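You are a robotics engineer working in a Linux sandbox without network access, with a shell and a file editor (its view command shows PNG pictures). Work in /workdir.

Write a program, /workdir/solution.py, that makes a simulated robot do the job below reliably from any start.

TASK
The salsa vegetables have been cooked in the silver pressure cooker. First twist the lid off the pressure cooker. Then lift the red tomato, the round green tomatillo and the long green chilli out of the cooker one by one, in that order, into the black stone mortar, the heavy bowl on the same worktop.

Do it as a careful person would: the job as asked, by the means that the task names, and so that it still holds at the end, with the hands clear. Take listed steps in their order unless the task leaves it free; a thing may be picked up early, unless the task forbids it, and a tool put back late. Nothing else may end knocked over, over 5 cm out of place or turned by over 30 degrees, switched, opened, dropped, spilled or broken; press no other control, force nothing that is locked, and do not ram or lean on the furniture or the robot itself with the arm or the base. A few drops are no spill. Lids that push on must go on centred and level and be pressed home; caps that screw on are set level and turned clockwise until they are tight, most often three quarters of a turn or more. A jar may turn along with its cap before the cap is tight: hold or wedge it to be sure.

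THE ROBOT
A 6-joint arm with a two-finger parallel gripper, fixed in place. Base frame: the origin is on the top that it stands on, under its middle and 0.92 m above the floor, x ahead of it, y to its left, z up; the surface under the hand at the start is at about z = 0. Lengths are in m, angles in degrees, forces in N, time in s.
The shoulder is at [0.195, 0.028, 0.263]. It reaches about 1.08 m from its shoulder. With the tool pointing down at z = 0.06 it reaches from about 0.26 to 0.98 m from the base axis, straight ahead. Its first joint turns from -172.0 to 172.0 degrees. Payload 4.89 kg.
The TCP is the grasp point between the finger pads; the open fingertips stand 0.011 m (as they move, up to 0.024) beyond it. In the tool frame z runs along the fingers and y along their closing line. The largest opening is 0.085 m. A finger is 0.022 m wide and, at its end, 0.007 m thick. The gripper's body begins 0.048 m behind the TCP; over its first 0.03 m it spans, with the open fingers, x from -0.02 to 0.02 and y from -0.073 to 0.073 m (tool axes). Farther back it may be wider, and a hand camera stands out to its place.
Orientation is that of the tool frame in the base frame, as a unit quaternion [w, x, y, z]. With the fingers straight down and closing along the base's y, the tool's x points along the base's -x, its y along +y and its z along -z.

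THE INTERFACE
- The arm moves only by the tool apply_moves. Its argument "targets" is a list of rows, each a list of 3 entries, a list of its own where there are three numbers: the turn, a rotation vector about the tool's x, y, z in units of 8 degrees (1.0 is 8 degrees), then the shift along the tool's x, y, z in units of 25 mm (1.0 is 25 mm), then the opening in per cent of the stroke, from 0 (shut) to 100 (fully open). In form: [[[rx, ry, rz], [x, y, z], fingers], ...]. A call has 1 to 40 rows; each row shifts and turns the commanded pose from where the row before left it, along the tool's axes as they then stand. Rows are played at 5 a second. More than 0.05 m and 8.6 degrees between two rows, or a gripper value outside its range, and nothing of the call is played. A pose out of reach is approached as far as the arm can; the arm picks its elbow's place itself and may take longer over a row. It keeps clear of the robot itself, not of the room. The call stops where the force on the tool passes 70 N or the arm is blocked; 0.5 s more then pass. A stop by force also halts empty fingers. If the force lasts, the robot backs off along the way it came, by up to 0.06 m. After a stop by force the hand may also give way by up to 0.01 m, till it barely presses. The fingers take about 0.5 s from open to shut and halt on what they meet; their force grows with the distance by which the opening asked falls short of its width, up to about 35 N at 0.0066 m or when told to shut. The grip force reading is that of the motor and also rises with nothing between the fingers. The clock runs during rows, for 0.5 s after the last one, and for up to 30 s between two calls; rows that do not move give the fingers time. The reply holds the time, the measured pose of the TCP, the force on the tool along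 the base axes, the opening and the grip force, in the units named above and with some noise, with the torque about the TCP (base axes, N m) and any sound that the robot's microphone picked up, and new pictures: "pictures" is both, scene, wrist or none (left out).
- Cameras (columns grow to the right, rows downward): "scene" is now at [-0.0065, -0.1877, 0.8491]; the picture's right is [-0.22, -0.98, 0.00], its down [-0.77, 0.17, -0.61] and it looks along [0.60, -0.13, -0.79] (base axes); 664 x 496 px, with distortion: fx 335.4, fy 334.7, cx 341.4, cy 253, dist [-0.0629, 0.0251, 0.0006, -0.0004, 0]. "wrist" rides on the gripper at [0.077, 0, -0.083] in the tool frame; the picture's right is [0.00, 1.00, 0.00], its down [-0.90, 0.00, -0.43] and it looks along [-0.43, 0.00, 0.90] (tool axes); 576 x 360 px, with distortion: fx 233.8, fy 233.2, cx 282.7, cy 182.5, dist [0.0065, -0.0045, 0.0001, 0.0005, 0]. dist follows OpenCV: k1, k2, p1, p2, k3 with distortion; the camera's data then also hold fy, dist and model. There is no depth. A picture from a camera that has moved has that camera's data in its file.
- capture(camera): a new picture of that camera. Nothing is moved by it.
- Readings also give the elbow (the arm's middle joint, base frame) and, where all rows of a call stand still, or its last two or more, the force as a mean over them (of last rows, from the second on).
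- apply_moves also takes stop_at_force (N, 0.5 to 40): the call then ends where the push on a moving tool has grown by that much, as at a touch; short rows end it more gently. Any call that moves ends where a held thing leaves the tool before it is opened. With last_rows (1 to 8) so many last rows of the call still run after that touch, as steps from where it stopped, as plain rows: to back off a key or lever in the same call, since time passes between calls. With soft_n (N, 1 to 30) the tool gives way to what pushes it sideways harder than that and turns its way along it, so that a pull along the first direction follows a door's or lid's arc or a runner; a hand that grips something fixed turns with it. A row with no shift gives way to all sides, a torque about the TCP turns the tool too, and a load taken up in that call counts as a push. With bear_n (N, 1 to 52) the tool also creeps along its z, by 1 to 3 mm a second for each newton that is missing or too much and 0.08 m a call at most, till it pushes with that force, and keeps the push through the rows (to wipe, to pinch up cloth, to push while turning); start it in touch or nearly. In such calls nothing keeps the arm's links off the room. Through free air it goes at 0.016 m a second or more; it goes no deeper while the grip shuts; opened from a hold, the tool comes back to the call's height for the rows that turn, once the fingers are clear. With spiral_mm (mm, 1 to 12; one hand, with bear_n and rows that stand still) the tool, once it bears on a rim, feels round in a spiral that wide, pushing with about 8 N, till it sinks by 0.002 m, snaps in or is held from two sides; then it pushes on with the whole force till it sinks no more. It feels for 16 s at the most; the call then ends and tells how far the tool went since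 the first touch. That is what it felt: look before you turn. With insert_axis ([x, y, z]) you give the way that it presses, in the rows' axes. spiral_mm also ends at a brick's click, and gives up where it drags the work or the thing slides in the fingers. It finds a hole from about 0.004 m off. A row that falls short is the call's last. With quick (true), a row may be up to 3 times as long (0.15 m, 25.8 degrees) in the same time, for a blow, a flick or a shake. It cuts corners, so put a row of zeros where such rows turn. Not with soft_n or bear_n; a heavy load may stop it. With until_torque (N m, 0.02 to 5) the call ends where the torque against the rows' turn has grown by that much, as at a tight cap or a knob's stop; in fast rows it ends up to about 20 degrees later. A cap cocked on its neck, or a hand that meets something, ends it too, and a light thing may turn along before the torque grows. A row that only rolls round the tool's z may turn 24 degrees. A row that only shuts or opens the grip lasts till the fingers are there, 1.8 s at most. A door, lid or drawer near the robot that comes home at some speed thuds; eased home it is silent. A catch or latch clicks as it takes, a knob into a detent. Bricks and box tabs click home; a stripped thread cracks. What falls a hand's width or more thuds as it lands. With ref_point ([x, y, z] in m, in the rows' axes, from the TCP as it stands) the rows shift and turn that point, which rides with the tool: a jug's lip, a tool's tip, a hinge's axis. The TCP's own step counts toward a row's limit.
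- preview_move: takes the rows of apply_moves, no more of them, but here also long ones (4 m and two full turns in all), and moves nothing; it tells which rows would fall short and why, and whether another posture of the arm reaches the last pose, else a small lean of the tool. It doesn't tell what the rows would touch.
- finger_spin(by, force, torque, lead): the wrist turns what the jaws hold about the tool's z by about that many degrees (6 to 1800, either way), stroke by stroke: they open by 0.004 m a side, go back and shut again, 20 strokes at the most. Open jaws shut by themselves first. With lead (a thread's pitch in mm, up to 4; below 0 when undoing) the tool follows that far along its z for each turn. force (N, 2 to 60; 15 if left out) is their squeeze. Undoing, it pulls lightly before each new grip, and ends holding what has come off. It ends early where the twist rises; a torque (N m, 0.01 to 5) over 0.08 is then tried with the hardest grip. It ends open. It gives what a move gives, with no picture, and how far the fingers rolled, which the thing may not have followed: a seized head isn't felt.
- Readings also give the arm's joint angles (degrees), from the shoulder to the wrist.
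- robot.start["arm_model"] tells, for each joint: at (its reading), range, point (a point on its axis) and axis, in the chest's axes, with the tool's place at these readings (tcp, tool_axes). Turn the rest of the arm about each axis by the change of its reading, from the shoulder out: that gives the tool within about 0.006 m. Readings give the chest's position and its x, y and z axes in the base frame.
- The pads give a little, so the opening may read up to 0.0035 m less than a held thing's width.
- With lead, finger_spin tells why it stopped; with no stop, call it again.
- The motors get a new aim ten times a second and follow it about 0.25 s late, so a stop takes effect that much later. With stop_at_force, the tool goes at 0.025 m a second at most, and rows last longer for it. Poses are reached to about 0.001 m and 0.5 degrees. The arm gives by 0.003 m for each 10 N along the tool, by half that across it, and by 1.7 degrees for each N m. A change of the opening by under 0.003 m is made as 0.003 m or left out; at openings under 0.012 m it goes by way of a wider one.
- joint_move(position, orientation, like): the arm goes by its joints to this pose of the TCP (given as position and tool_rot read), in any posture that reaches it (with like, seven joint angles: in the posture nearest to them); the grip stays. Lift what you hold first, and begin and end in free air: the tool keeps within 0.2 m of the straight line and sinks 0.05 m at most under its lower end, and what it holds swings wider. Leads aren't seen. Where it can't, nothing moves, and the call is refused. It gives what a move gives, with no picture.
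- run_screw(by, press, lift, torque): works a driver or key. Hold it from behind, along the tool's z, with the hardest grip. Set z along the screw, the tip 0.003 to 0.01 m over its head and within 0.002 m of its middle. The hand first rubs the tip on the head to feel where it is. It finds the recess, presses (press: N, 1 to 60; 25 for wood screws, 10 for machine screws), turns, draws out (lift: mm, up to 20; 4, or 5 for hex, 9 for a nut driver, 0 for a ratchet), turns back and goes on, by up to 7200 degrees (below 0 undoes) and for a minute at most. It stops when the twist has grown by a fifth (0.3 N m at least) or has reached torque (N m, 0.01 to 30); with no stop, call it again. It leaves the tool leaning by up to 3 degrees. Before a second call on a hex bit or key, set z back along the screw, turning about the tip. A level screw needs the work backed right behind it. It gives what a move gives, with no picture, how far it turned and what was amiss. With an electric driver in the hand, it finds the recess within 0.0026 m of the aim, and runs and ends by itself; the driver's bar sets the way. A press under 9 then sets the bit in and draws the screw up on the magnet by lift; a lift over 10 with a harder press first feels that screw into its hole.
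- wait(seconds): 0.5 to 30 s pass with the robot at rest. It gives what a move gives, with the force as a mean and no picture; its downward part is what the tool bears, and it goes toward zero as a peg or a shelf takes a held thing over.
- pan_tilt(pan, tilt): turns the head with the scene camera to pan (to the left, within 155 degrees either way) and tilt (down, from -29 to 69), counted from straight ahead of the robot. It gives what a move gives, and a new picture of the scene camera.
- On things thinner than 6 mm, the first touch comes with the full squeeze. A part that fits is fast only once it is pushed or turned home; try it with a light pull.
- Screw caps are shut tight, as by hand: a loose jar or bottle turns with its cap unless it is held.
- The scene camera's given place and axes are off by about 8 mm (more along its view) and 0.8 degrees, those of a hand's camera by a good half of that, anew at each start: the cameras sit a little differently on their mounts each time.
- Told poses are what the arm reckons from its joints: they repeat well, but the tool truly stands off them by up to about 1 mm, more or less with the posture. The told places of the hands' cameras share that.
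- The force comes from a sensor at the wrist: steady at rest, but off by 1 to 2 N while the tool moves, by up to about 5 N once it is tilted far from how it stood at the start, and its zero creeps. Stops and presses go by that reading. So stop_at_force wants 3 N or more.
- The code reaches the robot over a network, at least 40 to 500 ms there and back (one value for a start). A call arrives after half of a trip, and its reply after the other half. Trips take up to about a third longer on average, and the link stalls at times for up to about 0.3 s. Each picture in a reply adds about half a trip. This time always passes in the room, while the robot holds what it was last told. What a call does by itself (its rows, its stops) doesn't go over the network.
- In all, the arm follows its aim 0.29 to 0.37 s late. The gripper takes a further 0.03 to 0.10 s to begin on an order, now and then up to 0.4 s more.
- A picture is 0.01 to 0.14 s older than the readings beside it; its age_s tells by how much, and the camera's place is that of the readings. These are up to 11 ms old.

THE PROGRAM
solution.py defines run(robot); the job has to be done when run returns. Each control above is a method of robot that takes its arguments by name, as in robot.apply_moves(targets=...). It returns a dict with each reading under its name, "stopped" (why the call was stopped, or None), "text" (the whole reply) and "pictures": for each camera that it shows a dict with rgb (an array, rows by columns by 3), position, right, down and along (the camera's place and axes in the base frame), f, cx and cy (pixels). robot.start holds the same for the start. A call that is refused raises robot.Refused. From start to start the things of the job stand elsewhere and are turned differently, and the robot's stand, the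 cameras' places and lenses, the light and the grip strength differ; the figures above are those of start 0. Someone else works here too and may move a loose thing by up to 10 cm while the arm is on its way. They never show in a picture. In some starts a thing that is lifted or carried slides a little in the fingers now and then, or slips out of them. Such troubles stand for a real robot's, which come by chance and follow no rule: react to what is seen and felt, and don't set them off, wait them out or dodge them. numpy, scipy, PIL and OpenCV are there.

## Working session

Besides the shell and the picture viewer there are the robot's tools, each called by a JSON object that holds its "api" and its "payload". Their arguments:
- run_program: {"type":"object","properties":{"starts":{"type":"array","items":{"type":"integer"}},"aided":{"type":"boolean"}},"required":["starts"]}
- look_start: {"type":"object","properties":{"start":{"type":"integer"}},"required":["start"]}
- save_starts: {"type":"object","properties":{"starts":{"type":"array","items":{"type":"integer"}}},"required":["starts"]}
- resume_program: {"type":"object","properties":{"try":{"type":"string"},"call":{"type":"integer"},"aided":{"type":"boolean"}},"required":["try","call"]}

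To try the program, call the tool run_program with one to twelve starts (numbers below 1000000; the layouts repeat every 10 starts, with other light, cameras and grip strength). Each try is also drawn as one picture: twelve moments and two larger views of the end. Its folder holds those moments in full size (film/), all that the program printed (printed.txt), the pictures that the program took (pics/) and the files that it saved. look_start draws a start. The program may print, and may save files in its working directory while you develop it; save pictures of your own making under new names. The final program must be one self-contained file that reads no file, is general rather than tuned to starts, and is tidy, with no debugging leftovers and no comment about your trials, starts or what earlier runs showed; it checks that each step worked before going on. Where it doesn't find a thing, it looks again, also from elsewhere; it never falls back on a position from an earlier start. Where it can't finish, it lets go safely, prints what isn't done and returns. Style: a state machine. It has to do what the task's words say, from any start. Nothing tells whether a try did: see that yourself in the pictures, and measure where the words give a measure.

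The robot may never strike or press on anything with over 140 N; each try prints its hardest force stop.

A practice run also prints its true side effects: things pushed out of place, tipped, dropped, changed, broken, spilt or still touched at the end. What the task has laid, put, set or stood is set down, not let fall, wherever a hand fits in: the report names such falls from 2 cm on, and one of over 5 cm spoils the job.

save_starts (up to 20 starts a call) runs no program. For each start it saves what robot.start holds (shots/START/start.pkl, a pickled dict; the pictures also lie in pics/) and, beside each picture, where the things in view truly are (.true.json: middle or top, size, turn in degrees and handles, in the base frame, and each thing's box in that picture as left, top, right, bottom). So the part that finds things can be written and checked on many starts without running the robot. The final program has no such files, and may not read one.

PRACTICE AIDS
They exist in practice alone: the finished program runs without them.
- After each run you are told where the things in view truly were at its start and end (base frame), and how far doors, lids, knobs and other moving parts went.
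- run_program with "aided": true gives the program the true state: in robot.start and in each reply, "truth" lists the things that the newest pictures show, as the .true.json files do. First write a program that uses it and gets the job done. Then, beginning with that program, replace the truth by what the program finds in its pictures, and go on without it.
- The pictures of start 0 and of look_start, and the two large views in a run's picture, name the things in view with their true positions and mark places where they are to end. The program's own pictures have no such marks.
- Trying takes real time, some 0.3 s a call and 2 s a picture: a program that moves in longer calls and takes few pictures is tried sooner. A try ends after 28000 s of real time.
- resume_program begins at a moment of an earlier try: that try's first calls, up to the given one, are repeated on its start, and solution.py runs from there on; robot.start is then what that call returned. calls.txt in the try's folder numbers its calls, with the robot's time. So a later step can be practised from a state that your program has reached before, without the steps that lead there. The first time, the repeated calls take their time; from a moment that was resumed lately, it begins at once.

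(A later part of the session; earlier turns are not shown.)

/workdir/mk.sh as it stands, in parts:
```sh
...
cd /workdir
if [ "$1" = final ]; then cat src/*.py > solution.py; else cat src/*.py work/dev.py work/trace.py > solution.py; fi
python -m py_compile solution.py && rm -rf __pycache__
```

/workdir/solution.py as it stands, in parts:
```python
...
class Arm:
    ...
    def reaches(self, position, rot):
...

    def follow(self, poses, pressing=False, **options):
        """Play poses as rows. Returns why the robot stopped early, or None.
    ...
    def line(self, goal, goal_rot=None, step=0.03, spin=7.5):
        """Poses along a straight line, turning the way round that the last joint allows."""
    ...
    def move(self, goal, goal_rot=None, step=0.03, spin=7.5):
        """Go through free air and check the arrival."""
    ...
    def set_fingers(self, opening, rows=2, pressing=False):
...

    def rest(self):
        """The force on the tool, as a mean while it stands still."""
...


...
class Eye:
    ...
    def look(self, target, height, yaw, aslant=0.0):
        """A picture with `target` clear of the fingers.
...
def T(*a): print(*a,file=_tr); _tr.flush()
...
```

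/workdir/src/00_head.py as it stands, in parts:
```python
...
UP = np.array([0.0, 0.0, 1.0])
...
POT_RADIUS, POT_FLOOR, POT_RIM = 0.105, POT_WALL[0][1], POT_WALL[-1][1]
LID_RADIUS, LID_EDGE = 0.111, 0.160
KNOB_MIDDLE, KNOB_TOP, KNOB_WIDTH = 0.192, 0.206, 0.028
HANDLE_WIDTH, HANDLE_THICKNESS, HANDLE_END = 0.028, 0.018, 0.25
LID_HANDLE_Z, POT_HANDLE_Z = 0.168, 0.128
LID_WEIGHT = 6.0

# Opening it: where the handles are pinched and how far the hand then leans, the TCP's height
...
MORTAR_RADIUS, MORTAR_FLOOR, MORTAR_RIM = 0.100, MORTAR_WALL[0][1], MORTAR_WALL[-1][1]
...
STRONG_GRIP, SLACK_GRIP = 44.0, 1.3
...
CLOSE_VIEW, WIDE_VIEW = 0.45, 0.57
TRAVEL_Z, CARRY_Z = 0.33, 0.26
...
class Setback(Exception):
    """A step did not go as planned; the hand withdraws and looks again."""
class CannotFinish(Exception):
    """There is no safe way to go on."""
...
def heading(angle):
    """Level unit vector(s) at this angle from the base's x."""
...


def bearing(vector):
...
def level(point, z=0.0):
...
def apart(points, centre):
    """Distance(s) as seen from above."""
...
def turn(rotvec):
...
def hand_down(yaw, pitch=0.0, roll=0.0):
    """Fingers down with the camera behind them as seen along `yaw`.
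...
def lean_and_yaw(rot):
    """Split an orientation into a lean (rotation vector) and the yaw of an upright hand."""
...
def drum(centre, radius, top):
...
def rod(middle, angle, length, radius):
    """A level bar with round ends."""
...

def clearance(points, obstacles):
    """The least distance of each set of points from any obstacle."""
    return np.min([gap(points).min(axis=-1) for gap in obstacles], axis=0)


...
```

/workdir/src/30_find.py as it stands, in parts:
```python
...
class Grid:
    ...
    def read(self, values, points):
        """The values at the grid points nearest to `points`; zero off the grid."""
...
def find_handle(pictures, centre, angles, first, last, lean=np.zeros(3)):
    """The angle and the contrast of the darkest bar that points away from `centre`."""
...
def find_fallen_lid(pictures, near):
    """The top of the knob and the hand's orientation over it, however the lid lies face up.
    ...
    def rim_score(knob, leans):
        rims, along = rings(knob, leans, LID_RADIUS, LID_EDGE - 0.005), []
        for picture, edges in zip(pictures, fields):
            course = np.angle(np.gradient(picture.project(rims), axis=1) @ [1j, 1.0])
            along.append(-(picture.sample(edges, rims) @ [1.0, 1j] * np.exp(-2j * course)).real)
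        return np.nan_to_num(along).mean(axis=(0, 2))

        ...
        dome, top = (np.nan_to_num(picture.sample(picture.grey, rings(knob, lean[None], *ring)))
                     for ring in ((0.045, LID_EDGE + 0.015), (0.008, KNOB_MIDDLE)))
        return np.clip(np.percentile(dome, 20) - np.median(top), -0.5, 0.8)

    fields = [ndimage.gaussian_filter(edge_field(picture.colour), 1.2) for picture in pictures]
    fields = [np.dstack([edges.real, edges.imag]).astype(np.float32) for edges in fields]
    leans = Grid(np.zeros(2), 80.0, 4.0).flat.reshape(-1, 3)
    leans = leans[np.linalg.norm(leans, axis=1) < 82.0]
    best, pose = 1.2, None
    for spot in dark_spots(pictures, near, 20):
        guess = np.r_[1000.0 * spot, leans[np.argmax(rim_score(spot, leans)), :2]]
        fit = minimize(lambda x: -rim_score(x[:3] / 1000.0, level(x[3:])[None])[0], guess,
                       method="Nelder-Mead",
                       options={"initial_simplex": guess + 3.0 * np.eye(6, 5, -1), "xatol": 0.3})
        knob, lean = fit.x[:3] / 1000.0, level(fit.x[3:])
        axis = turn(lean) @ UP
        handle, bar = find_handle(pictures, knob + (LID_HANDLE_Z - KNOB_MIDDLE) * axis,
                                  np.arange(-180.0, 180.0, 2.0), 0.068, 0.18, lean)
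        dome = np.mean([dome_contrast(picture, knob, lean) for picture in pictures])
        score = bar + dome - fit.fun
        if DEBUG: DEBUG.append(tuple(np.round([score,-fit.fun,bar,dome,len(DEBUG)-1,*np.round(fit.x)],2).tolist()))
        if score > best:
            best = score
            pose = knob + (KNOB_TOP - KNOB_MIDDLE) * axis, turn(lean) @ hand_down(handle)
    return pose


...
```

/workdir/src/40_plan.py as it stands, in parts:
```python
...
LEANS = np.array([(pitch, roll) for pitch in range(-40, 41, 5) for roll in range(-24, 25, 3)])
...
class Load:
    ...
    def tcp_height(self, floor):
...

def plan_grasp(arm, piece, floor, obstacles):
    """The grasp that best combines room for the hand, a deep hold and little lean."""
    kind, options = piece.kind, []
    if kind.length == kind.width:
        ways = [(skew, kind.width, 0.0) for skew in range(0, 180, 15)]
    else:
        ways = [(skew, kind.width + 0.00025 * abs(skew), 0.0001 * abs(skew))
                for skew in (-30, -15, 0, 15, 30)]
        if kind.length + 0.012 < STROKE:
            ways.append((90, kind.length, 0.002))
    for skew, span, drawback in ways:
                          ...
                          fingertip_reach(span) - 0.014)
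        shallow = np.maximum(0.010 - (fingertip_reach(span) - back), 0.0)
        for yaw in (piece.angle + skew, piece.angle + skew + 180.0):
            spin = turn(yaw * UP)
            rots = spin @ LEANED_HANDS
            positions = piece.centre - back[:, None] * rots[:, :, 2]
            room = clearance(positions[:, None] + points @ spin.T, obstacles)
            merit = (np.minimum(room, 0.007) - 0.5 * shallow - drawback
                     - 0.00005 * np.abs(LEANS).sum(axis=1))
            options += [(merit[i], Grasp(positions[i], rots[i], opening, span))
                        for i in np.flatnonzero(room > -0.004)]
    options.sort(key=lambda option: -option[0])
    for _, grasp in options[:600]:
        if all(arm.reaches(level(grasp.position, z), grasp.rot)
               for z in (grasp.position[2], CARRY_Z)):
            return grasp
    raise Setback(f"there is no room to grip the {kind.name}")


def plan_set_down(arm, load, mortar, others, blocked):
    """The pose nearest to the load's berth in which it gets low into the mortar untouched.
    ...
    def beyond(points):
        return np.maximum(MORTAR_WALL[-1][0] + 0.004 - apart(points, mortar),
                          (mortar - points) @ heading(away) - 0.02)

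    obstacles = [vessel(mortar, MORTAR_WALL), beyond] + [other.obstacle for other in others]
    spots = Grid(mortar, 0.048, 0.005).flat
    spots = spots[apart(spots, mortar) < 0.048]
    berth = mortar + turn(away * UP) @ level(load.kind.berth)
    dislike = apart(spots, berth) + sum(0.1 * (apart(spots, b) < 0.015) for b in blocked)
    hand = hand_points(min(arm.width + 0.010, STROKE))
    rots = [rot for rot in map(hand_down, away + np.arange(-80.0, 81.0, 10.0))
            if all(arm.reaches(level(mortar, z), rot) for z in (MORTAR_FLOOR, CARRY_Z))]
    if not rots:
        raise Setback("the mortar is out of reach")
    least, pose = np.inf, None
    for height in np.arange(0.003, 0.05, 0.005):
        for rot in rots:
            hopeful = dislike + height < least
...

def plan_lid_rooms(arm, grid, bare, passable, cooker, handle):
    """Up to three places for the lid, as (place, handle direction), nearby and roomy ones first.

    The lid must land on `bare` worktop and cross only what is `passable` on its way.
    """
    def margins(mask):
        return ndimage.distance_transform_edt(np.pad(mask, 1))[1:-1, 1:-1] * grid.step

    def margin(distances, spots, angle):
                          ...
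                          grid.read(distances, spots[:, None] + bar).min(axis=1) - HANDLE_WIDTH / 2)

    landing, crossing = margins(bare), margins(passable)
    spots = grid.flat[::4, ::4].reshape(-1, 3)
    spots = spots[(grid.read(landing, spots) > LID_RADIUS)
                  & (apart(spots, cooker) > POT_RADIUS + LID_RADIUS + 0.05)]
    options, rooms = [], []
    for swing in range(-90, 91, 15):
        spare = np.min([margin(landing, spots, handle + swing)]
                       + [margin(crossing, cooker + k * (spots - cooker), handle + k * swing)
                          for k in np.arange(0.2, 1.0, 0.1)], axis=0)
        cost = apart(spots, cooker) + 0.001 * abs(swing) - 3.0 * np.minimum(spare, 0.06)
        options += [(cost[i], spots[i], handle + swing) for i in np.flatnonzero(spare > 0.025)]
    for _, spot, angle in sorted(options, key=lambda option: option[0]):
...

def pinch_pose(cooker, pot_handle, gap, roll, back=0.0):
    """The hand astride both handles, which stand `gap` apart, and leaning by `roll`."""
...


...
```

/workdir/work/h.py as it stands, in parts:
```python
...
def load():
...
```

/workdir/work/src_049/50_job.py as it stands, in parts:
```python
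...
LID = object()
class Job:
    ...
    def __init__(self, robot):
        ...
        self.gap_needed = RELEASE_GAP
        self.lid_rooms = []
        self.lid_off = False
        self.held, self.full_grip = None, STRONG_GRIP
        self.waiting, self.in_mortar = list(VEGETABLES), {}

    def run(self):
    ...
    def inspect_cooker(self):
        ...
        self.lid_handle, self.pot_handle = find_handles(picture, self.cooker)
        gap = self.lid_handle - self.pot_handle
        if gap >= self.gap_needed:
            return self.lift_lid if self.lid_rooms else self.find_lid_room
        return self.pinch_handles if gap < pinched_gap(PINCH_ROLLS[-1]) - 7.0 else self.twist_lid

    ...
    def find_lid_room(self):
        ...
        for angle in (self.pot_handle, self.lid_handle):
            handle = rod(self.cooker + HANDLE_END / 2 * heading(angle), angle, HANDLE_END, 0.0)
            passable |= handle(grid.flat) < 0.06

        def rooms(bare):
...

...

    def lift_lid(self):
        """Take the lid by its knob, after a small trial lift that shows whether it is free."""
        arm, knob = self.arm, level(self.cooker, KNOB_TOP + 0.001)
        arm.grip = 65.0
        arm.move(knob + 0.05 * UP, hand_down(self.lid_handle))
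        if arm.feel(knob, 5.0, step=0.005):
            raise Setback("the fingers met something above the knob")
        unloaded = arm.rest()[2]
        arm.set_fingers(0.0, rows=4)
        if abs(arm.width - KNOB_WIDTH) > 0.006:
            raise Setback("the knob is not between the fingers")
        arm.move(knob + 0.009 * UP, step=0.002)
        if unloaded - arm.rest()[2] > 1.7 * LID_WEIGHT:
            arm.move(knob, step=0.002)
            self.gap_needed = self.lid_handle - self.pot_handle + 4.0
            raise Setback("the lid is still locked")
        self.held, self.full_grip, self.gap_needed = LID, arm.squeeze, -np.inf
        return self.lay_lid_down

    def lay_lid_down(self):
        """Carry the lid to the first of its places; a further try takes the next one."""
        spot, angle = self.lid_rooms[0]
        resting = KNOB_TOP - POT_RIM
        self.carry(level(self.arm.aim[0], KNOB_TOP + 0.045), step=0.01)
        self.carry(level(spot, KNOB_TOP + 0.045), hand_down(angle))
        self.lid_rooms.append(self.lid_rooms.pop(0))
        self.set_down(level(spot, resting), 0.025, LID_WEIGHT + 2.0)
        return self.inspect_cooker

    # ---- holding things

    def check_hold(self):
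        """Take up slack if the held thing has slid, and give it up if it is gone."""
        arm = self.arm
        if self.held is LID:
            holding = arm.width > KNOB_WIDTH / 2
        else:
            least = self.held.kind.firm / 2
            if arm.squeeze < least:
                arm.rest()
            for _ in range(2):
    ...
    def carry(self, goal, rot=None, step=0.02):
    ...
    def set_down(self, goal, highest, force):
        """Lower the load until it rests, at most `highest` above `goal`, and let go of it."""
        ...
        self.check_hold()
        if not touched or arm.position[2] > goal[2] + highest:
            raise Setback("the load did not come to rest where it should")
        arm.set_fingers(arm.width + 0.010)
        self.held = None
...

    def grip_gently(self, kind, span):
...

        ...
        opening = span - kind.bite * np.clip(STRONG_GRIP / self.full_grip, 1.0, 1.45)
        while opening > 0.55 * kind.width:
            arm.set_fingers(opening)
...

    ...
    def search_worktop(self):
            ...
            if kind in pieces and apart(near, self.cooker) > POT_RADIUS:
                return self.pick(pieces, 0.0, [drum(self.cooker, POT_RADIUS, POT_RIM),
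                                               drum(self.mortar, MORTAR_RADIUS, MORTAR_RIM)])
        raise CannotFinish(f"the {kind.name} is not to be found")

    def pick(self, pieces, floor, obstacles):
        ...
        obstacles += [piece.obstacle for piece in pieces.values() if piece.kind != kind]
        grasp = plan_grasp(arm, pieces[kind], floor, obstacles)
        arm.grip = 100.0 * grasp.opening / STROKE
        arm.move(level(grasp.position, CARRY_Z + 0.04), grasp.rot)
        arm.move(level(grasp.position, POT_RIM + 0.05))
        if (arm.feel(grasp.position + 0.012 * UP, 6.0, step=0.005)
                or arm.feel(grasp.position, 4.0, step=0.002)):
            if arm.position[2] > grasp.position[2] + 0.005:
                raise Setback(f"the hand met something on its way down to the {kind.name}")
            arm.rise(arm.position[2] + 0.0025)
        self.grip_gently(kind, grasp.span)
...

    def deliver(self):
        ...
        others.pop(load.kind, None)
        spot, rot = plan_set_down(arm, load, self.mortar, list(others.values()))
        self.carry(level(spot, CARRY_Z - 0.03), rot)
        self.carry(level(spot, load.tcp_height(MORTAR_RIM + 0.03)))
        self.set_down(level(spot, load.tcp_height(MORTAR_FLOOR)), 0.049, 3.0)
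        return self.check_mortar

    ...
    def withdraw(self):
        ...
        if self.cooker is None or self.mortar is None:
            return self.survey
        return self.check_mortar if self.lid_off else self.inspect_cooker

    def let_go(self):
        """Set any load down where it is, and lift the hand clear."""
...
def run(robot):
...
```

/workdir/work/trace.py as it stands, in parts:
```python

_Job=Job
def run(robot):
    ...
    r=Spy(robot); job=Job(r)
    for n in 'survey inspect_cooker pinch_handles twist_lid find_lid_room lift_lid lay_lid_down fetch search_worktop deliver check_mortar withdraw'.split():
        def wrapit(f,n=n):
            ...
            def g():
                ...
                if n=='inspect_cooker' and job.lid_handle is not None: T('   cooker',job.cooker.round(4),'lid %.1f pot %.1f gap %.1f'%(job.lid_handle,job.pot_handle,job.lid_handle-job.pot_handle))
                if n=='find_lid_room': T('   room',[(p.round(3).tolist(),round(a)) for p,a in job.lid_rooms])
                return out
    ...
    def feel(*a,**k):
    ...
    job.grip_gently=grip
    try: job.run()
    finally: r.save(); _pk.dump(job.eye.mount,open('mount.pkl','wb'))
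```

```bash
cd /workdir; python - <<'E'
def sub(f,a,b):
    s=open(f).read(); assert s.count(a)==1,(f,a,s.count(a)); open(f,'w').write(s.replace(a,b))
def cut(f,a,b,new):
    s=open(f).read(); i=s.index(a); j=s.index(b,i); open(f,'w').write(s[:i]+new+s[j:])
F='src/30_find.py'
sub(F,'LID_EDGE - 0.005), []','LID_EDGE - 0.003), []')
sub(F,'best, pose = 1.2, None','best, pose = 1.25, None')
P='src/40_plan.py'
sub(P,'''def plan_grasp(arm, piece, floor, obstacles):
    """The grasp that best combines room for the hand, a deep hold and little lean."""
''','''def plan_grasp(arm, piece, floor, obstacles, blocked):
    """The grasp that best combines room for the hand, a deep hold and little lean.

    Poses like those in which the hand was `blocked` before are avoided.
    """
''')
sub(P,'''                     - 0.00005 * np.abs(LEANS).sum(axis=1))
''','''                     - 0.00005 * np.abs(LEANS).sum(axis=1))
            for position, rot in blocked:
                angle = Rotation.from_matrix(rot.T @ rots).magnitude()
                merit -= 0.006 * np.exp(-(angle / 0.4) ** 2) * (apart(positions, position) < 0.03)
''')
sub(P,'''    dislike = apart(spots, berth) + sum(0.1 * (apart(spots, b) < 0.015) for b in blocked)
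''','''    dislike = apart(spots, berth) + sum(0.1 * (apart(spots, spot) < 0.015) for spot, _ in blocked)
''')
J='src/50_job.py'
sub(J,'''        self.lid_rooms = []
        self.lid_off = False
        self.held, self.full_grip = None, STRONG_GRIP
''','''        self.lid_pose, self.lid_rooms, self.lid_searches = None, [], 4
        self.lid_astray = self.lid_off = False
        self.held, self.full_grip = None, STRONG_GRIP
        self.blocked, self.obstacles = [], []
''')
sub(J,'''        gap = self.lid_handle - self.pot_handle
        if gap >= self.gap_needed:
''','''        self.lid_pose = level(self.cooker, KNOB_TOP), hand_down(self.lid_handle)
        gap = self.lid_handle - self.pot_handle
        if gap >= self.gap_needed:
''')
cut(J,'    def lift_lid(self):','    # ---- holding things','''    def lift_lid(self):
        """Take the lid by its knob, after a small trial lift that shows whether it is free."""
        arm, (knob, rot) = self.arm, self.lid_pose
        arm.grip = 65.0
        arm.move(level(knob - 0.05 * rot[:, 2], CARRY_Z + 0.03), rot)
        arm.move(knob - 0.05 * rot[:, 2])
        if arm.feel(knob - 0.001 * rot[:, 2], 5.0, step=0.005):
            raise Setback("the fingers met something above the knob")
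        unloaded = arm.rest()[2]
        arm.set_fingers(0.0, rows=4)
        if abs(arm.width - KNOB_WIDTH) > 0.006:
            raise Setback("the knob is not between the fingers")
        arm.move(knob + 0.010 * UP, step=0.002)
        if unloaded - arm.rest()[2] > 1.7 * LID_WEIGHT:
            arm.move(knob + 0.001 * UP, step=0.002)
            self.gap_needed = self.lid_handle - self.pot_handle + 4.0
            raise Setback("the lid is still locked")
        self.held, self.full_grip = LID, arm.squeeze
        self.lid_astray, self.gap_needed = True, -np.inf
        return self.lay_lid_down

    def lay_lid_down(self):
        """Carry the lid to the first of its places; a further try takes the next one."""
        spot, angle = self.lid_rooms[0]
        self.carry(level(self.arm.aim[0], KNOB_TOP + 0.045), step=0.01)
        self.carry(level(spot, KNOB_TOP + 0.045), hand_down(angle))
        self.lid_rooms.append(self.lid_rooms.pop(0))
        self.set_down(level(spot, RESTING_KNOB), 0.025, LID_WEIGHT + 2.0)
        self.lid_astray = False
        self.lid_pose = level(spot, RESTING_KNOB), hand_down(angle)
        return self.inspect_cooker

    def recover_lid(self):
        """See where the lid has fallen, and take it up again unless it lies on the worktop."""
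        self.lid_searches -= 1
        side = bearing(self.lid_rooms[0][0] - self.cooker)
        near = self.cooker + 0.13 * heading(side)
        for first in (135.0, 110.0):
            pose = find_fallen_lid([self.eye.look(near, CLOSE_VIEW, side + first + swing, 0.15)
                                    for swing in (0.0, 45.0, 90.0)], near)
            if pose is not None:
                self.lid_pose = pose
                if pose[0][2] > RESTING_KNOB + 0.02 and self.arm.reaches(*pose):
                    return self.lift_lid
                break
        self.lid_astray = False
        return self.inspect_cooker

''')
sub('src/00_head.py','''LID_WEIGHT = 6.0
''','''LID_WEIGHT, RESTING_KNOB = 6.0, KNOB_TOP - POT_RIM
''')
sub(J,'''        if not touched or arm.position[2] > goal[2] + highest:
            raise Setback''','''        if not touched or arm.position[2] > goal[2] + highest:
            self.blocked.append(arm.aim)
            raise Setback''')
sub(J,'while opening > 0.55 * kind.width:','while opening > max(span - 0.015, 0.55 * kind.width):')
sub(J,'''                return self.pick(pieces, 0.0, [drum(self.cooker, POT_RADIUS, POT_RIM),
                                               drum(self.mortar, MORTAR_RADIUS, MORTAR_RIM)])
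        raise CannotFinish(f"the {kind.name} is not to be found")
''','''                return self.pick(pieces, 0.0, self.known_obstacles())
        raise CannotFinish(f"the {kind.name} is not to be found")

    def known_obstacles(self):
        obstacles = [drum(self.cooker, POT_RADIUS, POT_RIM),
                     drum(self.mortar, MORTAR_RADIUS, MORTAR_RIM)]
        if self.lid_pose is not None:
            knob, rot = self.lid_pose
            obstacles += [drum(knob, LID_RADIUS, LID_EDGE - POT_RIM),
                          drum(knob, LID_RADIUS / 2, knob[2]),
                          handle(knob + (LID_HANDLE_Z - KNOB_TOP) * UP, bearing(-rot[:, 0])),
                          handle(level(self.cooker, POT_HANDLE_Z), self.pot_handle)]
        return obstacles
''')
sub(J,'''        self.blocked, self.obstacles = [], []
''','''        self.blocked = []
''')
sub(J,'''            handle = rod(self.cooker + HANDLE_END / 2 * heading(angle), angle, HANDLE_END, 0.0)
            passable |= handle(grid.flat) < 0.06
''','''            passable |= handle(self.cooker, angle)(grid.flat) < 0.045
''')
sub('src/00_head.py','''def clearance(points''','''def handle(root, angle):
    return rod(root + HANDLE_END / 2 * heading(angle), angle, HANDLE_END + 0.01, HANDLE_WIDTH / 2)


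def clearance(points''')
sub(J,'grasp = plan_grasp(arm, pieces[kind], floor, obstacles)','grasp = plan_grasp(arm, pieces[kind], floor, obstacles, self.blocked)')
sub(J,'''        arm.move(level(grasp.position, CARRY_Z + 0.04), grasp.rot)
        arm.move(level(grasp.position, POT_RIM + 0.05))
''','''        arm.move(level(grasp.position, CARRY_Z + 0.04), grasp.rot)
        arm.move(level(grasp.position, CARRY_Z))
''')
sub(J,'''            if arm.position[2] > grasp.position[2] + 0.005:
''','''            if arm.position[2] > grasp.position[2] + 0.005:
                self.blocked.append(arm.aim)
''')
sub(J,'''        spot, rot = plan_set_down(arm, load, self.mortar, list(others.values()))
        self.carry(level(spot, CARRY_Z - 0.03), rot)
        self.carry(level(spot, load.tcp_height(MORTAR_RIM + 0.03)))
''','''        spot, rot = plan_set_down(arm, load, self.mortar, others.values(), self.blocked)
        self.carry(level(spot, CARRY_Z - 0.05), rot)
''')
sub(J,'''            return self.survey
        return self.check_mortar''','''            return self.survey
        if self.lid_astray and self.lid_searches:
            return self.recover_lid
        return self.check_mortar''')
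sub(F,'handle, bar = find_handle(pictures, knob + (LID_HANDLE_Z - KNOB_MIDDLE) * axis,\n                                  np','angle, bar = find_handle(pictures, knob + (LID_HANDLE_Z - KNOB_MIDDLE) * axis,\n                                 np')
sub(F,'turn(lean) @ hand_down(handle)','turn(lean) @ hand_down(angle)')
s=open(P).read(); i=s.index('def plan_lid_rooms'); j=s.index('def pinch_pose')
b=s[i:j].replace('cooker, handle):','cooker, direction):').replace('handle + swing','direction + swing').replace('handle + k','direction + k')
open(P,'w').write(s[:i]+b+s[j:])
s=open('work/trace.py').read()
s=s.replace('lay_lid_down fetch','lay_lid_down recover_lid fetch').replace("                if n=='find_lid_room'","                if n=='recover_lid': T('   lid',job.lid_pose[0].round(3),np.round(lean_and_yaw(job.lid_pose[1])[0]),round(lean_and_yaw(job.lid_pose[1])[1]),out.__name__)\n                if n=='find_lid_room'")
s=s.replace("    try: job.run()","    if 'FAULT' in g: FAULT(job,r)\n    try: job.run()")
s=s.replace("_Job=Job","DEBUG=[]")
open('work/trace.py','w').write(s)
E
cat > work/fault.py <<'E'


def FAULT(job,r):
    """Let go of the lid and of vegetables part-way, to practise the recovery."""
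    rng=np.random.default_rng(int(abs(r.start['position'][0]*1e4+r.start['pictures']['wrist']['f']*1e3))+SEED)
    arm=job.arm; carry=job.carry; done=set()
    def faulty(goal,rot=None,step=0.02):
        what='lid' if job.held is LID else job.held.kind.name
        d=apart(goal,arm.aim[0])
        if what in WHAT and what not in done and d>0.2 and rng.random()<WHAT[what]:
            poses=arm.line(goal,rot,step,spin=6.0)
            frac=rng.uniform(0.07,0.22)/d if what=='lid' else rng.uniform(0.05,0.95)
            k=max(1,int(frac*len(poses))); g=arm.grip
            rows=[]; p,R=arm.aim
            for i,(q,Q) in enumerate(poses[:k+3][:40]):
                rows.append([(Rotation.from_matrix(R.T@Q).as_rotvec(degrees=True)/8).tolist(),(R.T@(q-p)/0.025).tolist(),g if i<k else min(100,arm.width/0.00085+15)]); p,R=q,Q
            arm.reading=r.apply_moves(targets=rows); arm.aim=arm.position,arm.rot
            arm.grip=rows[-1][2]; arm.follow([arm.aim]*2); arm.grip=g; arm.follow([arm.aim]*3)
            print('FAULT',what,poses[k][0].round(3)); done.add(what)
            job.check_hold()
        if d>0.2: done.add(what)
        return carry(goal,rot,step)
    job.carry=faulty
E
./mk.sh; (cat work/fault.py; echo "SEED=0; WHAT={'lid':1,'tomato':0.6,'tomatillo':0.5,'chilli':0.5}") >> solution.py; awk 'length>100' src/*.py
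```

```text
        if DEBUG: DEBUG.append(tuple(np.round([score,-fit.fun,bar,dome,len(DEBUG)-1,*np.round(fit.x)],2).tolist()))
                ((0.62, -40.0, -15.0), (0.55, -15.0, 45.0), (0.70, 12.0, 0.0), (0.60, -12.0, -35.0))]
```

{"api": "run_program", "payload": {"starts": [0,1,5,7], "aided": true}}

```text
start 0: the program ran to its end; ended at 1029 s after 414 calls; force stops 0; side effects: none; picture: runs/054_start0/film.png
truly, at the start (base frame, m): pressure cooker middle [0.534, -0.491, 0.075], turned 45.0 degrees; lava stone mortar middle [0.793, 0.122, 0.05], turned -45.0 degrees; pressure cooker lid middle [0.53, -0.488, 0.178], turned 45.0 degrees
truly, at the end (base frame, m): pressure cooker middle [0.532, -0.495, 0.075], turned 42.0 degrees; plum tomato middle [0.809, 0.123, 0.067], turned -95.0 degrees; lava stone mortar middle [0.793, 0.122, 0.05], turned -45.0 degrees; tomatillo middle [0.877, -0.062, 0.021], turned 163.0 degrees; jalapeno chilli middle [0.513, -0.474, 0.019], turned 42.0 degrees; tortilla press lid middle [0.885, 0.009, 0.143], turned to 112.0 degrees (shut 0.0, open 112.0); serrano chilli middle [0.941, 0.191, 0.008], turned 61.0 degrees; serrano chilli middle [0.964, 0.167, 0.008], turned 53.0 degrees; stone pestle middle [0.629, 0.205, 0.052], turned 45.0 degrees; tongs middle [0.742, -0.057, 0.015], turned 135.0 degrees; clay casserole middle [0.689, 0.392, 0.022], turned 135.0 degrees; tortilla press middle [0.979, -0.088, 0.025], turned 45.0 degrees
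truly, parts that move: tortilla press lid turns from 0 (shut) to 112 (open) degrees: 112 at the start, 112 to 112 on the way, 112 at the end; tortilla press lever turns from 0 (shut) to 135 (open) degrees: 135 at the start, 135 to 135 on the way, 135 at the end
FAULT lid [ 0.479 -0.242  0.251]
Setback in 'lay_lid_down': the load slipped out of the fingers.
Setback in 'lift_lid': the fingers met something above the knob.
Setback in 'lift_lid': the fingers met something above the knob.
FAULT tomatillo [ 0.728 -0.013  0.26 ]
Setback in 'deliver': the load slipped out of the fingers.
Setback in 'search_worktop': the hand met something on its way down to the tomatillo.
Setback in 'search_worktop': the hand met something on its way down to the tomatillo.
Setback in 'search_worktop': the hand met something on its way down to the tomatillo.
Setback in 'search_worktop': the hand met something on its way down to the tomatillo.
Setback in 'search_worktop': the hand met something on its way down to the tomatillo.
Setback in 'search_worktop': the hand met something on its way down to the tomatillo.
Setback in 'search_worktop': the hand met something on its way down to the tomatillo.
Setback in 'search_worktop': the hand met something on its way down to the tomatillo.
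Setback in 'search_worktop': the hand met something on its way down to the tomatillo.
Setback in 'search_worktop': the hand met something on its way down to the tomatillo.
Setback in 'search_worktop': the hand met something on its way down to the tomatillo.
Setback in 'search_worktop': the hand met something on its way down to the tomatillo.
Setback in 'search_worktop': the hand met something on its way down to the tomatillo.
Stopped, because the step 'fetch' keeps failing. Not done: put the tomatillo into the mortar, put the chilli into the mortar.

start 1: the program ran to its end; ended at 496 s after 226 calls; force stops 0; side effects: tongs was pushed out of place; tomatillo was dropped, not set down; plum tomato was dropped, not set down; picture: runs/054_start1/film.png
truly, at the start (base frame, m): pressure cooker middle [0.569, -0.527, 0.075], turned 45.0 degrees; lava stone mortar middle [0.808, 0.083, 0.05], turned 46.0 degrees; stone pestle middle [0.665, 0.17, 0.052], turned 45.0 degrees; tortilla press lid middle [0.921, -0.026, 0.143], turned to 112.0 degrees (shut 0.0, open 112.0); tongs middle [0.777, -0.091, 0.015], turned 135.0 degrees
truly, at the end (base frame, m): pressure cooker middle [0.567, -0.529, 0.075], turned 44.0 degrees; plum tomato middle [0.832, 0.082, 0.067], turned -178.0 degrees; lava stone mortar middle [0.807, 0.083, 0.05], turned 46.0 degrees; tomatillo middle [0.774, 0.105, 0.065], turned 79.0 degrees; jalapeno chilli middle [0.787, 0.069, 0.067], turned 45.0 degrees; tortilla press lid middle [0.921, -0.026, 0.143], turned to 112.0 degrees (shut 0.0, open 112.0); tongs middle [0.757, 0.05, 0.109], turned 49.0 degrees; stone pestle middle [0.665, 0.17, 0.052], turned 45.0 degrees; serrano chilli middle [0.977, 0.155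, 0.008], turned 61.0 degrees; serrano chilli middle [1.0, 0.131, 0.008], turned 53.0 degrees; tortilla press middle [1.014, -0.123, 0.025], turned 45.0 degrees
truly, parts that move: tortilla press lid turns from 0 (shut) to 112 (open) degrees: 112 at the start, 112 to 112 on the way, 112 at the end; tortilla press lever turns from 0 (shut) to 135 (open) degrees: 135 at the start, 135 to 135 on the way, 135 at the end
FAULT lid [ 0.509 -0.358  0.251]
Setback in 'lay_lid_down': the load slipped out of the fingers.
FAULT tomato [ 0.552 -0.339  0.26 ]
Setback in 'deliver': the load slipped out of the fingers.
FAULT tomatillo [ 0.594 -0.338  0.26 ]
Setback in 'deliver': the load slipped out of the fingers.
FAULT chilli [0.788 0.011 0.26 ]
Setback in 'deliver': the load slipped out of the fingers.
Setback in 'deliver': the load did not come to rest where it should.
Done: the lid is off and the tomato, tomatillo and chilli are in the mortar.

start 5: the program ran to its end; ended at 1011 s after 450 calls; force stops 0; side effects: jalapeno chilli was dropped, not set down; tomatillo was dropped, not set down; pressure cooker/cap was dropped, not set down; picture: runs/054_start5/film.png
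truly, at the start (base frame, m): pressure cooker middle [0.498, -0.456, 0.075], turned 45.0 degrees; lava stone mortar middle [0.757, 0.146, 0.05], turned 144.0 degrees; tortilla press lid middle [0.85, 0.044, 0.143], turned to 112.0 degrees (shut 0.0, open 112.0); tongs middle [0.707, -0.02, 0.015], turned 135.0 degrees; pressure cooker lid middle [0.495, -0.452, 0.178], turned 45.0 degrees
truly, at the end (base frame, m): pressure cooker middle [0.497, -0.46, 0.075], turned 47.0 degrees; plum tomato middle [0.777, 0.153, 0.067], turned -86.0 degrees; lava stone mortar middle [0.757, 0.146, 0.05], turned 144.0 degrees; tomatillo middle [0.73, 0.167, 0.065], turned -156.0 degrees; jalapeno chilli middle [0.693, 0.011, 0.01], turned 137.0 degrees; tortilla press lid middle [0.85, 0.045, 0.143], turned to 112.0 degrees (shut 0.0, open 112.0); serrano chilli middle [0.906, 0.226, 0.008], turned 61.0 degrees; serrano chilli middle [0.929, 0.202, 0.008], turned 53.0 degrees; stone pestle middle [0.594, 0.24, 0.052], turned 45.0 degrees; tongs middle [0.707, -0.02, 0.015], turned 135.0 degrees; clay casserole middle [0.654, 0.428, 0.022], turned 135.0 degrees; tortilla press middle [0.943, -0.052, 0.025], turned 45.0 degrees
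truly, parts that move: tortilla press lid turns from 0 (shut) to 112 (open) degrees: 112 at the start, 112 to 112 on the way, 112 at the end; tortilla press lever turns from 0 (shut) to 135 (open) degrees: 135 at the start, 135 to 135 on the way, 135 at the end
FAULT lid [ 0.481 -0.238  0.251]
Setback in 'lay_lid_down': the load slipped out of the fingers.
FAULT tomatillo [ 0.525 -0.275  0.26 ]
Setback in 'deliver': the load slipped out of the fingers.
FAULT chilli [0.728 0.062 0.26 ]
Setback in 'deliver': the load slipped out of the fingers.
Setback in 'search_worktop': the hand met something on its way down to the chilli.
Setback in 'search_worktop': the hand met something on its way down to the chilli.
Setback in 'search_worktop': the hand met something on its way down to the chilli.
Setback in 'search_worktop': the hand met something on its way down to the chilli.
Setback in 'search_worktop': the hand met something on its way down to the chilli.
Setback in 'search_worktop': the hand met something on its way down to the chilli.
Setback in 'search_worktop': the hand met something on its way down to the chilli.
Setback in 'search_worktop': the hand met something on its way down to the chilli.
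Setback in 'search_worktop': the hand met something on its way down to the chilli.
Setback in 'search_worktop': the hand met something on its way down to the chilli.
Setback in 'search_worktop': the hand met something on its way down to the chilli.
Setback in 'search_worktop': the hand met something on its way down to the chilli.
Setback in 'search_worktop': the hand met something on its way down to the chilli.
Stopped, because the step 'fetch' keeps failing. Not done: put the chilli into the mortar.

start 7: the program ran to its end; ended at 1113 s after 471 calls; force stops 0; side effects: jalapeno chilli was dropped, not set down; tomatillo was dropped, not set down; pressure cooker/cap was dropped, not set down; plum tomato was dropped, not set down; picture: runs/054_start7/film.png
truly, at the start (base frame, m): pressure cooker middle [0.534, -0.491, 0.075], turned 45.0 degrees; lava stone mortar middle [0.788, 0.123, 0.05], turned 46.0 degrees; tortilla press lid middle [0.885, 0.009, 0.143], turned to 112.0 degrees (shut 0.0, open 112.0); stone pestle middle [0.629, 0.205, 0.052], turned 45.0 degrees; tongs middle [0.742, -0.056, 0.015], turned 135.0 degrees
truly, at the end (base frame, m): pressure cooker middle [0.532, -0.492, 0.075], turned 43.0 degrees; plum tomato middle [0.807, 0.124, 0.067], turned 14.0 degrees; lava stone mortar middle [0.788, 0.123, 0.05], turned 46.0 degrees; tomatillo middle [0.76, 0.148, 0.064], turned 180.0 degrees; jalapeno chilli middle [0.741, -0.027, 0.01], turned 126.0 degrees; tortilla press lid middle [0.886, 0.009, 0.143], turned to 112.0 degrees (shut 0.0, open 112.0); serrano chilli middle [0.941, 0.19, 0.008], turned 61.0 degrees; stone pestle middle [0.629, 0.205, 0.052], turned 45.0 degrees; serrano chilli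 middle [0.965, 0.166, 0.008], turned 53.0 degrees; tongs middle [0.741, -0.057, 0.015], turned 135.0 degrees; clay casserole middle [0.69, 0.392, 0.022], turned 135.0 degrees
truly, parts that move: tortilla press lid turns from 0 (shut) to 112 (open) degrees: 112 at the start, 109.3 to 112 on the way, 112 at the end; tortilla press lever turns from 0 (shut) to 135 (open) degrees: 135 at the start, 135 to 135 on the way, 135 at the end
FAULT lid [ 0.481 -0.301  0.251]
Setback in 'lay_lid_down': the load slipped out of the fingers.
FAULT tomato [ 0.537 -0.276  0.26 ]
Setback in 'deliver': the load slipped out of the fingers.
FAULT tomatillo [ 0.688 -0.081  0.26 ]
Setback in 'deliver': the load slipped out of the fingers.
FAULT chilli [0.76  0.038 0.26 ]
Setback in 'deliver': the load slipped out of the fingers.
Setback in 'search_worktop': the hand met something on its way down to the chilli.
Setback in 'search_worktop': the hand met something on its way down to the chilli.
Setback in 'search_worktop': the hand met something on its way down to the chilli.
Setback in 'search_worktop': the hand met something on its way down to the chilli.
Setback in 'search_worktop': the hand met something on its way down to the chilli.
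Setback in 'search_worktop': the hand met something on its way down to the chilli.
Setback in 'search_worktop': the hand met something on its way down to the chilli.
Setback in 'search_worktop': the hand met something on its way down to the chilli.
Setback in 'search_worktop': the hand met something on its way down to the chilli.
Setback in 'search_worktop': the hand met something on its way down to the chilli.
Setback in 'search_worktop': the hand met something on its way down to the chilli.
Setback in 'search_worktop': the hand met something on its way down to the chilli.
Setback in 'search_worktop': the hand met something on its way down to the chilli.
Stopped, because the step 'fetch' keeps failing. Not done: put the chilli into the mortar.
```

```bash
cd /workdir; for s in 0 1 5 7; do echo == $s; grep -A40 "> recover_lid" runs/054_start$s/trace.txt | grep -v "#" | sed '/> fetch/,$d' | cut -c1-130; done; grep "plan_grasp\|feel True" runs/054_start5/trace.txt | tail -26 | cut -c1-150 | head -12; cat > work/g.py <<'E'
import pickle,cv2,numpy as np
ims=[]
for s,idx in ((0,-3),(1,None),(5,-3),(7,-3)):
    log=pickle.load(open(f'/workdir/runs/054_start{s}/log.pkl','rb'))
    sw=[l for l in log if l['tag']=='search_worktop']; rc=[l for l in log if l['tag']=='recover_lid']
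    ims.append(np.hstack([rc[1]['pictures']['wrist']['rgb'],sw[-1]['pictures']['wrist']['rgb']]))
cv2.imwrite('/workdir/work/g1.png',np.vstack(ims)[:,:,::-1])
E
python work/g.py
```

```text
== 0
> recover_lid 111.5
   lid [ 0.501 -0.252  0.113] [-51.  18.   0.] -16 lift_lid
> lift_lid 124.9
   feel True 136.6 [0.5013, -0.2478, 0.1157] [-0.6, 0.2, 0.5] 0.0556 0.3
> withdraw 136.6
> recover_lid 141.6
   lid [ 0.501 -0.252  0.113] [-51.  18.   0.] -16 lift_lid
> lift_lid 157.8
   feel True 169.4 [0.5013, -0.2486, 0.1161] [-0.4, 0.0, 0.2] 0.0553 0.3
> withdraw 169.4
> recover_lid 174.4
   lid [ 0.5   -0.247  0.12 ] [-52.  13.   0.] -20 lift_lid
> lift_lid 189.1
   feel False 200.4 [0.4996, -0.2455, 0.1199] [-0.3, 0.0, -0.7] 0.0553 0.0
> lay_lid_down 207.8
   feel False 222.6 [0.4776, -0.1636, 0.0856] [0.0, 0.1, -4.5] 0.0273 35.1
   feel True 225.8 [0.477, -0.1632, 0.0694] [-1.2, 0.3, -1.0] 0.0273 35.0
> inspect_cooker 230.1
   cooker [ 0.483  -0.4382  0.    ] lid -3.6 pot -47.4 gap 43.8
== 1
> recover_lid 93.5
   lid [ 0.611 -0.323  0.119] [-54.  31.   0.] -6 lift_lid
> lift_lid 104.3
   feel False 114.3 [0.612, -0.3207, 0.1191] [0.5, 1.4, 1.6] 0.0553 0.0
> lay_lid_down 121.4
   feel False 135.8 [0.5008, -0.2003, 0.0849] [-0.8, 0.1, -4.7] 0.0279 32.0
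   feel True 139.8 [0.5, -0.2004, 0.0573] [-0.7, 0.0, -5.0] 0.0279 31.2
> inspect_cooker 143.3
   cooker [ 0.5155 -0.4745  0.    ] lid -1.2 pot -46.0 gap 44.8
== 5
> recover_lid 95.5
   lid [ 0.524 -0.257  0.118] [-62.  36.   0.] 2 lift_lid
> lift_lid 107.5
   feel False 119.2 [0.5247, -0.2557, 0.1194] [1.0, 1.5, 4.4] 0.0551 0.3
> lay_lid_down 126.5
   feel False 141.1 [0.5016, -0.1456, 0.0856] [-0.1, -0.3, -5.0] 0.0277 30.1
   feel True 145.4 [0.5022, -0.1462, 0.056] [-0.6, -0.3, -5.2] 0.0277 29.0
> inspect_cooker 149.2
   cooker [ 0.4442 -0.4076  0.    ] lid 2.0 pot -43.4 gap 45.4
== 7
> recover_lid 107.7
   lid [ 0.482 -0.437  0.206] [ 0. -0.  0.] -2 inspect_cooker
> inspect_cooker 134.2
   cooker [ 0.4828 -0.4363  0.    ] lid -2.2 pot -47.0 gap 44.8
    plan_grasp ('chilli', [0.6952, 0.0079, 0.0125], 131, [0.695, 0.0065, 0.0262], [[6.0, -1.0, 0.0], 116.0], 0.0419125, 0.0073)
   feel True 421.8 [0.6952, 0.0065, 0.0485] [-0.4, -0.4, 1.3] 0.0425 0.2
    plan_grasp ('chilli', [0.6957, 0.0087, 0.0125], 130, [0.6956, 0.0073, 0.0262], [[6.0, -1.0, 0.0], -65.0], 0.0419125, 0.0071)
   feel True 468.5 [0.6955, 0.0073, 0.0484] [-0.4, 0.0, 1.9] 0.0425 0.7
    plan_grasp ('chilli', [0.6953, 0.0087, 0.0125], 130, [0.7007, 0.0024, 0.0269], [[23.0, 19.0, -0.0], -50.0], 0.0376, 0.0101)
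   feel True 514.1 [0.7007, 0.0028, 0.0492] [0.2, -1.7, 2.9] 0.0382 0.3
    plan_grasp ('chilli', [0.6958, 0.008, 0.0125], 130, [0.7012, 0.0017, 0.0269], [[23.0, 19.0, -0.0], 130.0], 0.0376, 0.0108)
   feel True 563.2 [0.7013, 0.0019, 0.0495] [-0.4, -1.6, 3.2] 0.0382 0.2
    plan_grasp ('chilli', [0.6949, 0.0086, 0.0125], 131, [0.6915, 0.0057, 0.0291], [[10.0, -11.0, 0.0], -49.0], 0.0376, 0.0078)
   feel True 611.9 [0.6916, 0.0042, 0.0527] [0.1, 0.1, 1.7] 0.0374 0.1
    plan_grasp ('chilli', [0.6954, 0.0084, 0.0125], 130, [0.692, 0.0055, 0.0291], [[10.0, -11.0, 0.0], 130.0], 0.0376, 0.0081)
   feel True 660.4 [0.693, 0.0042, 0.0526] [0.4, 0.0, 1.8] 0.0374 0.0
```

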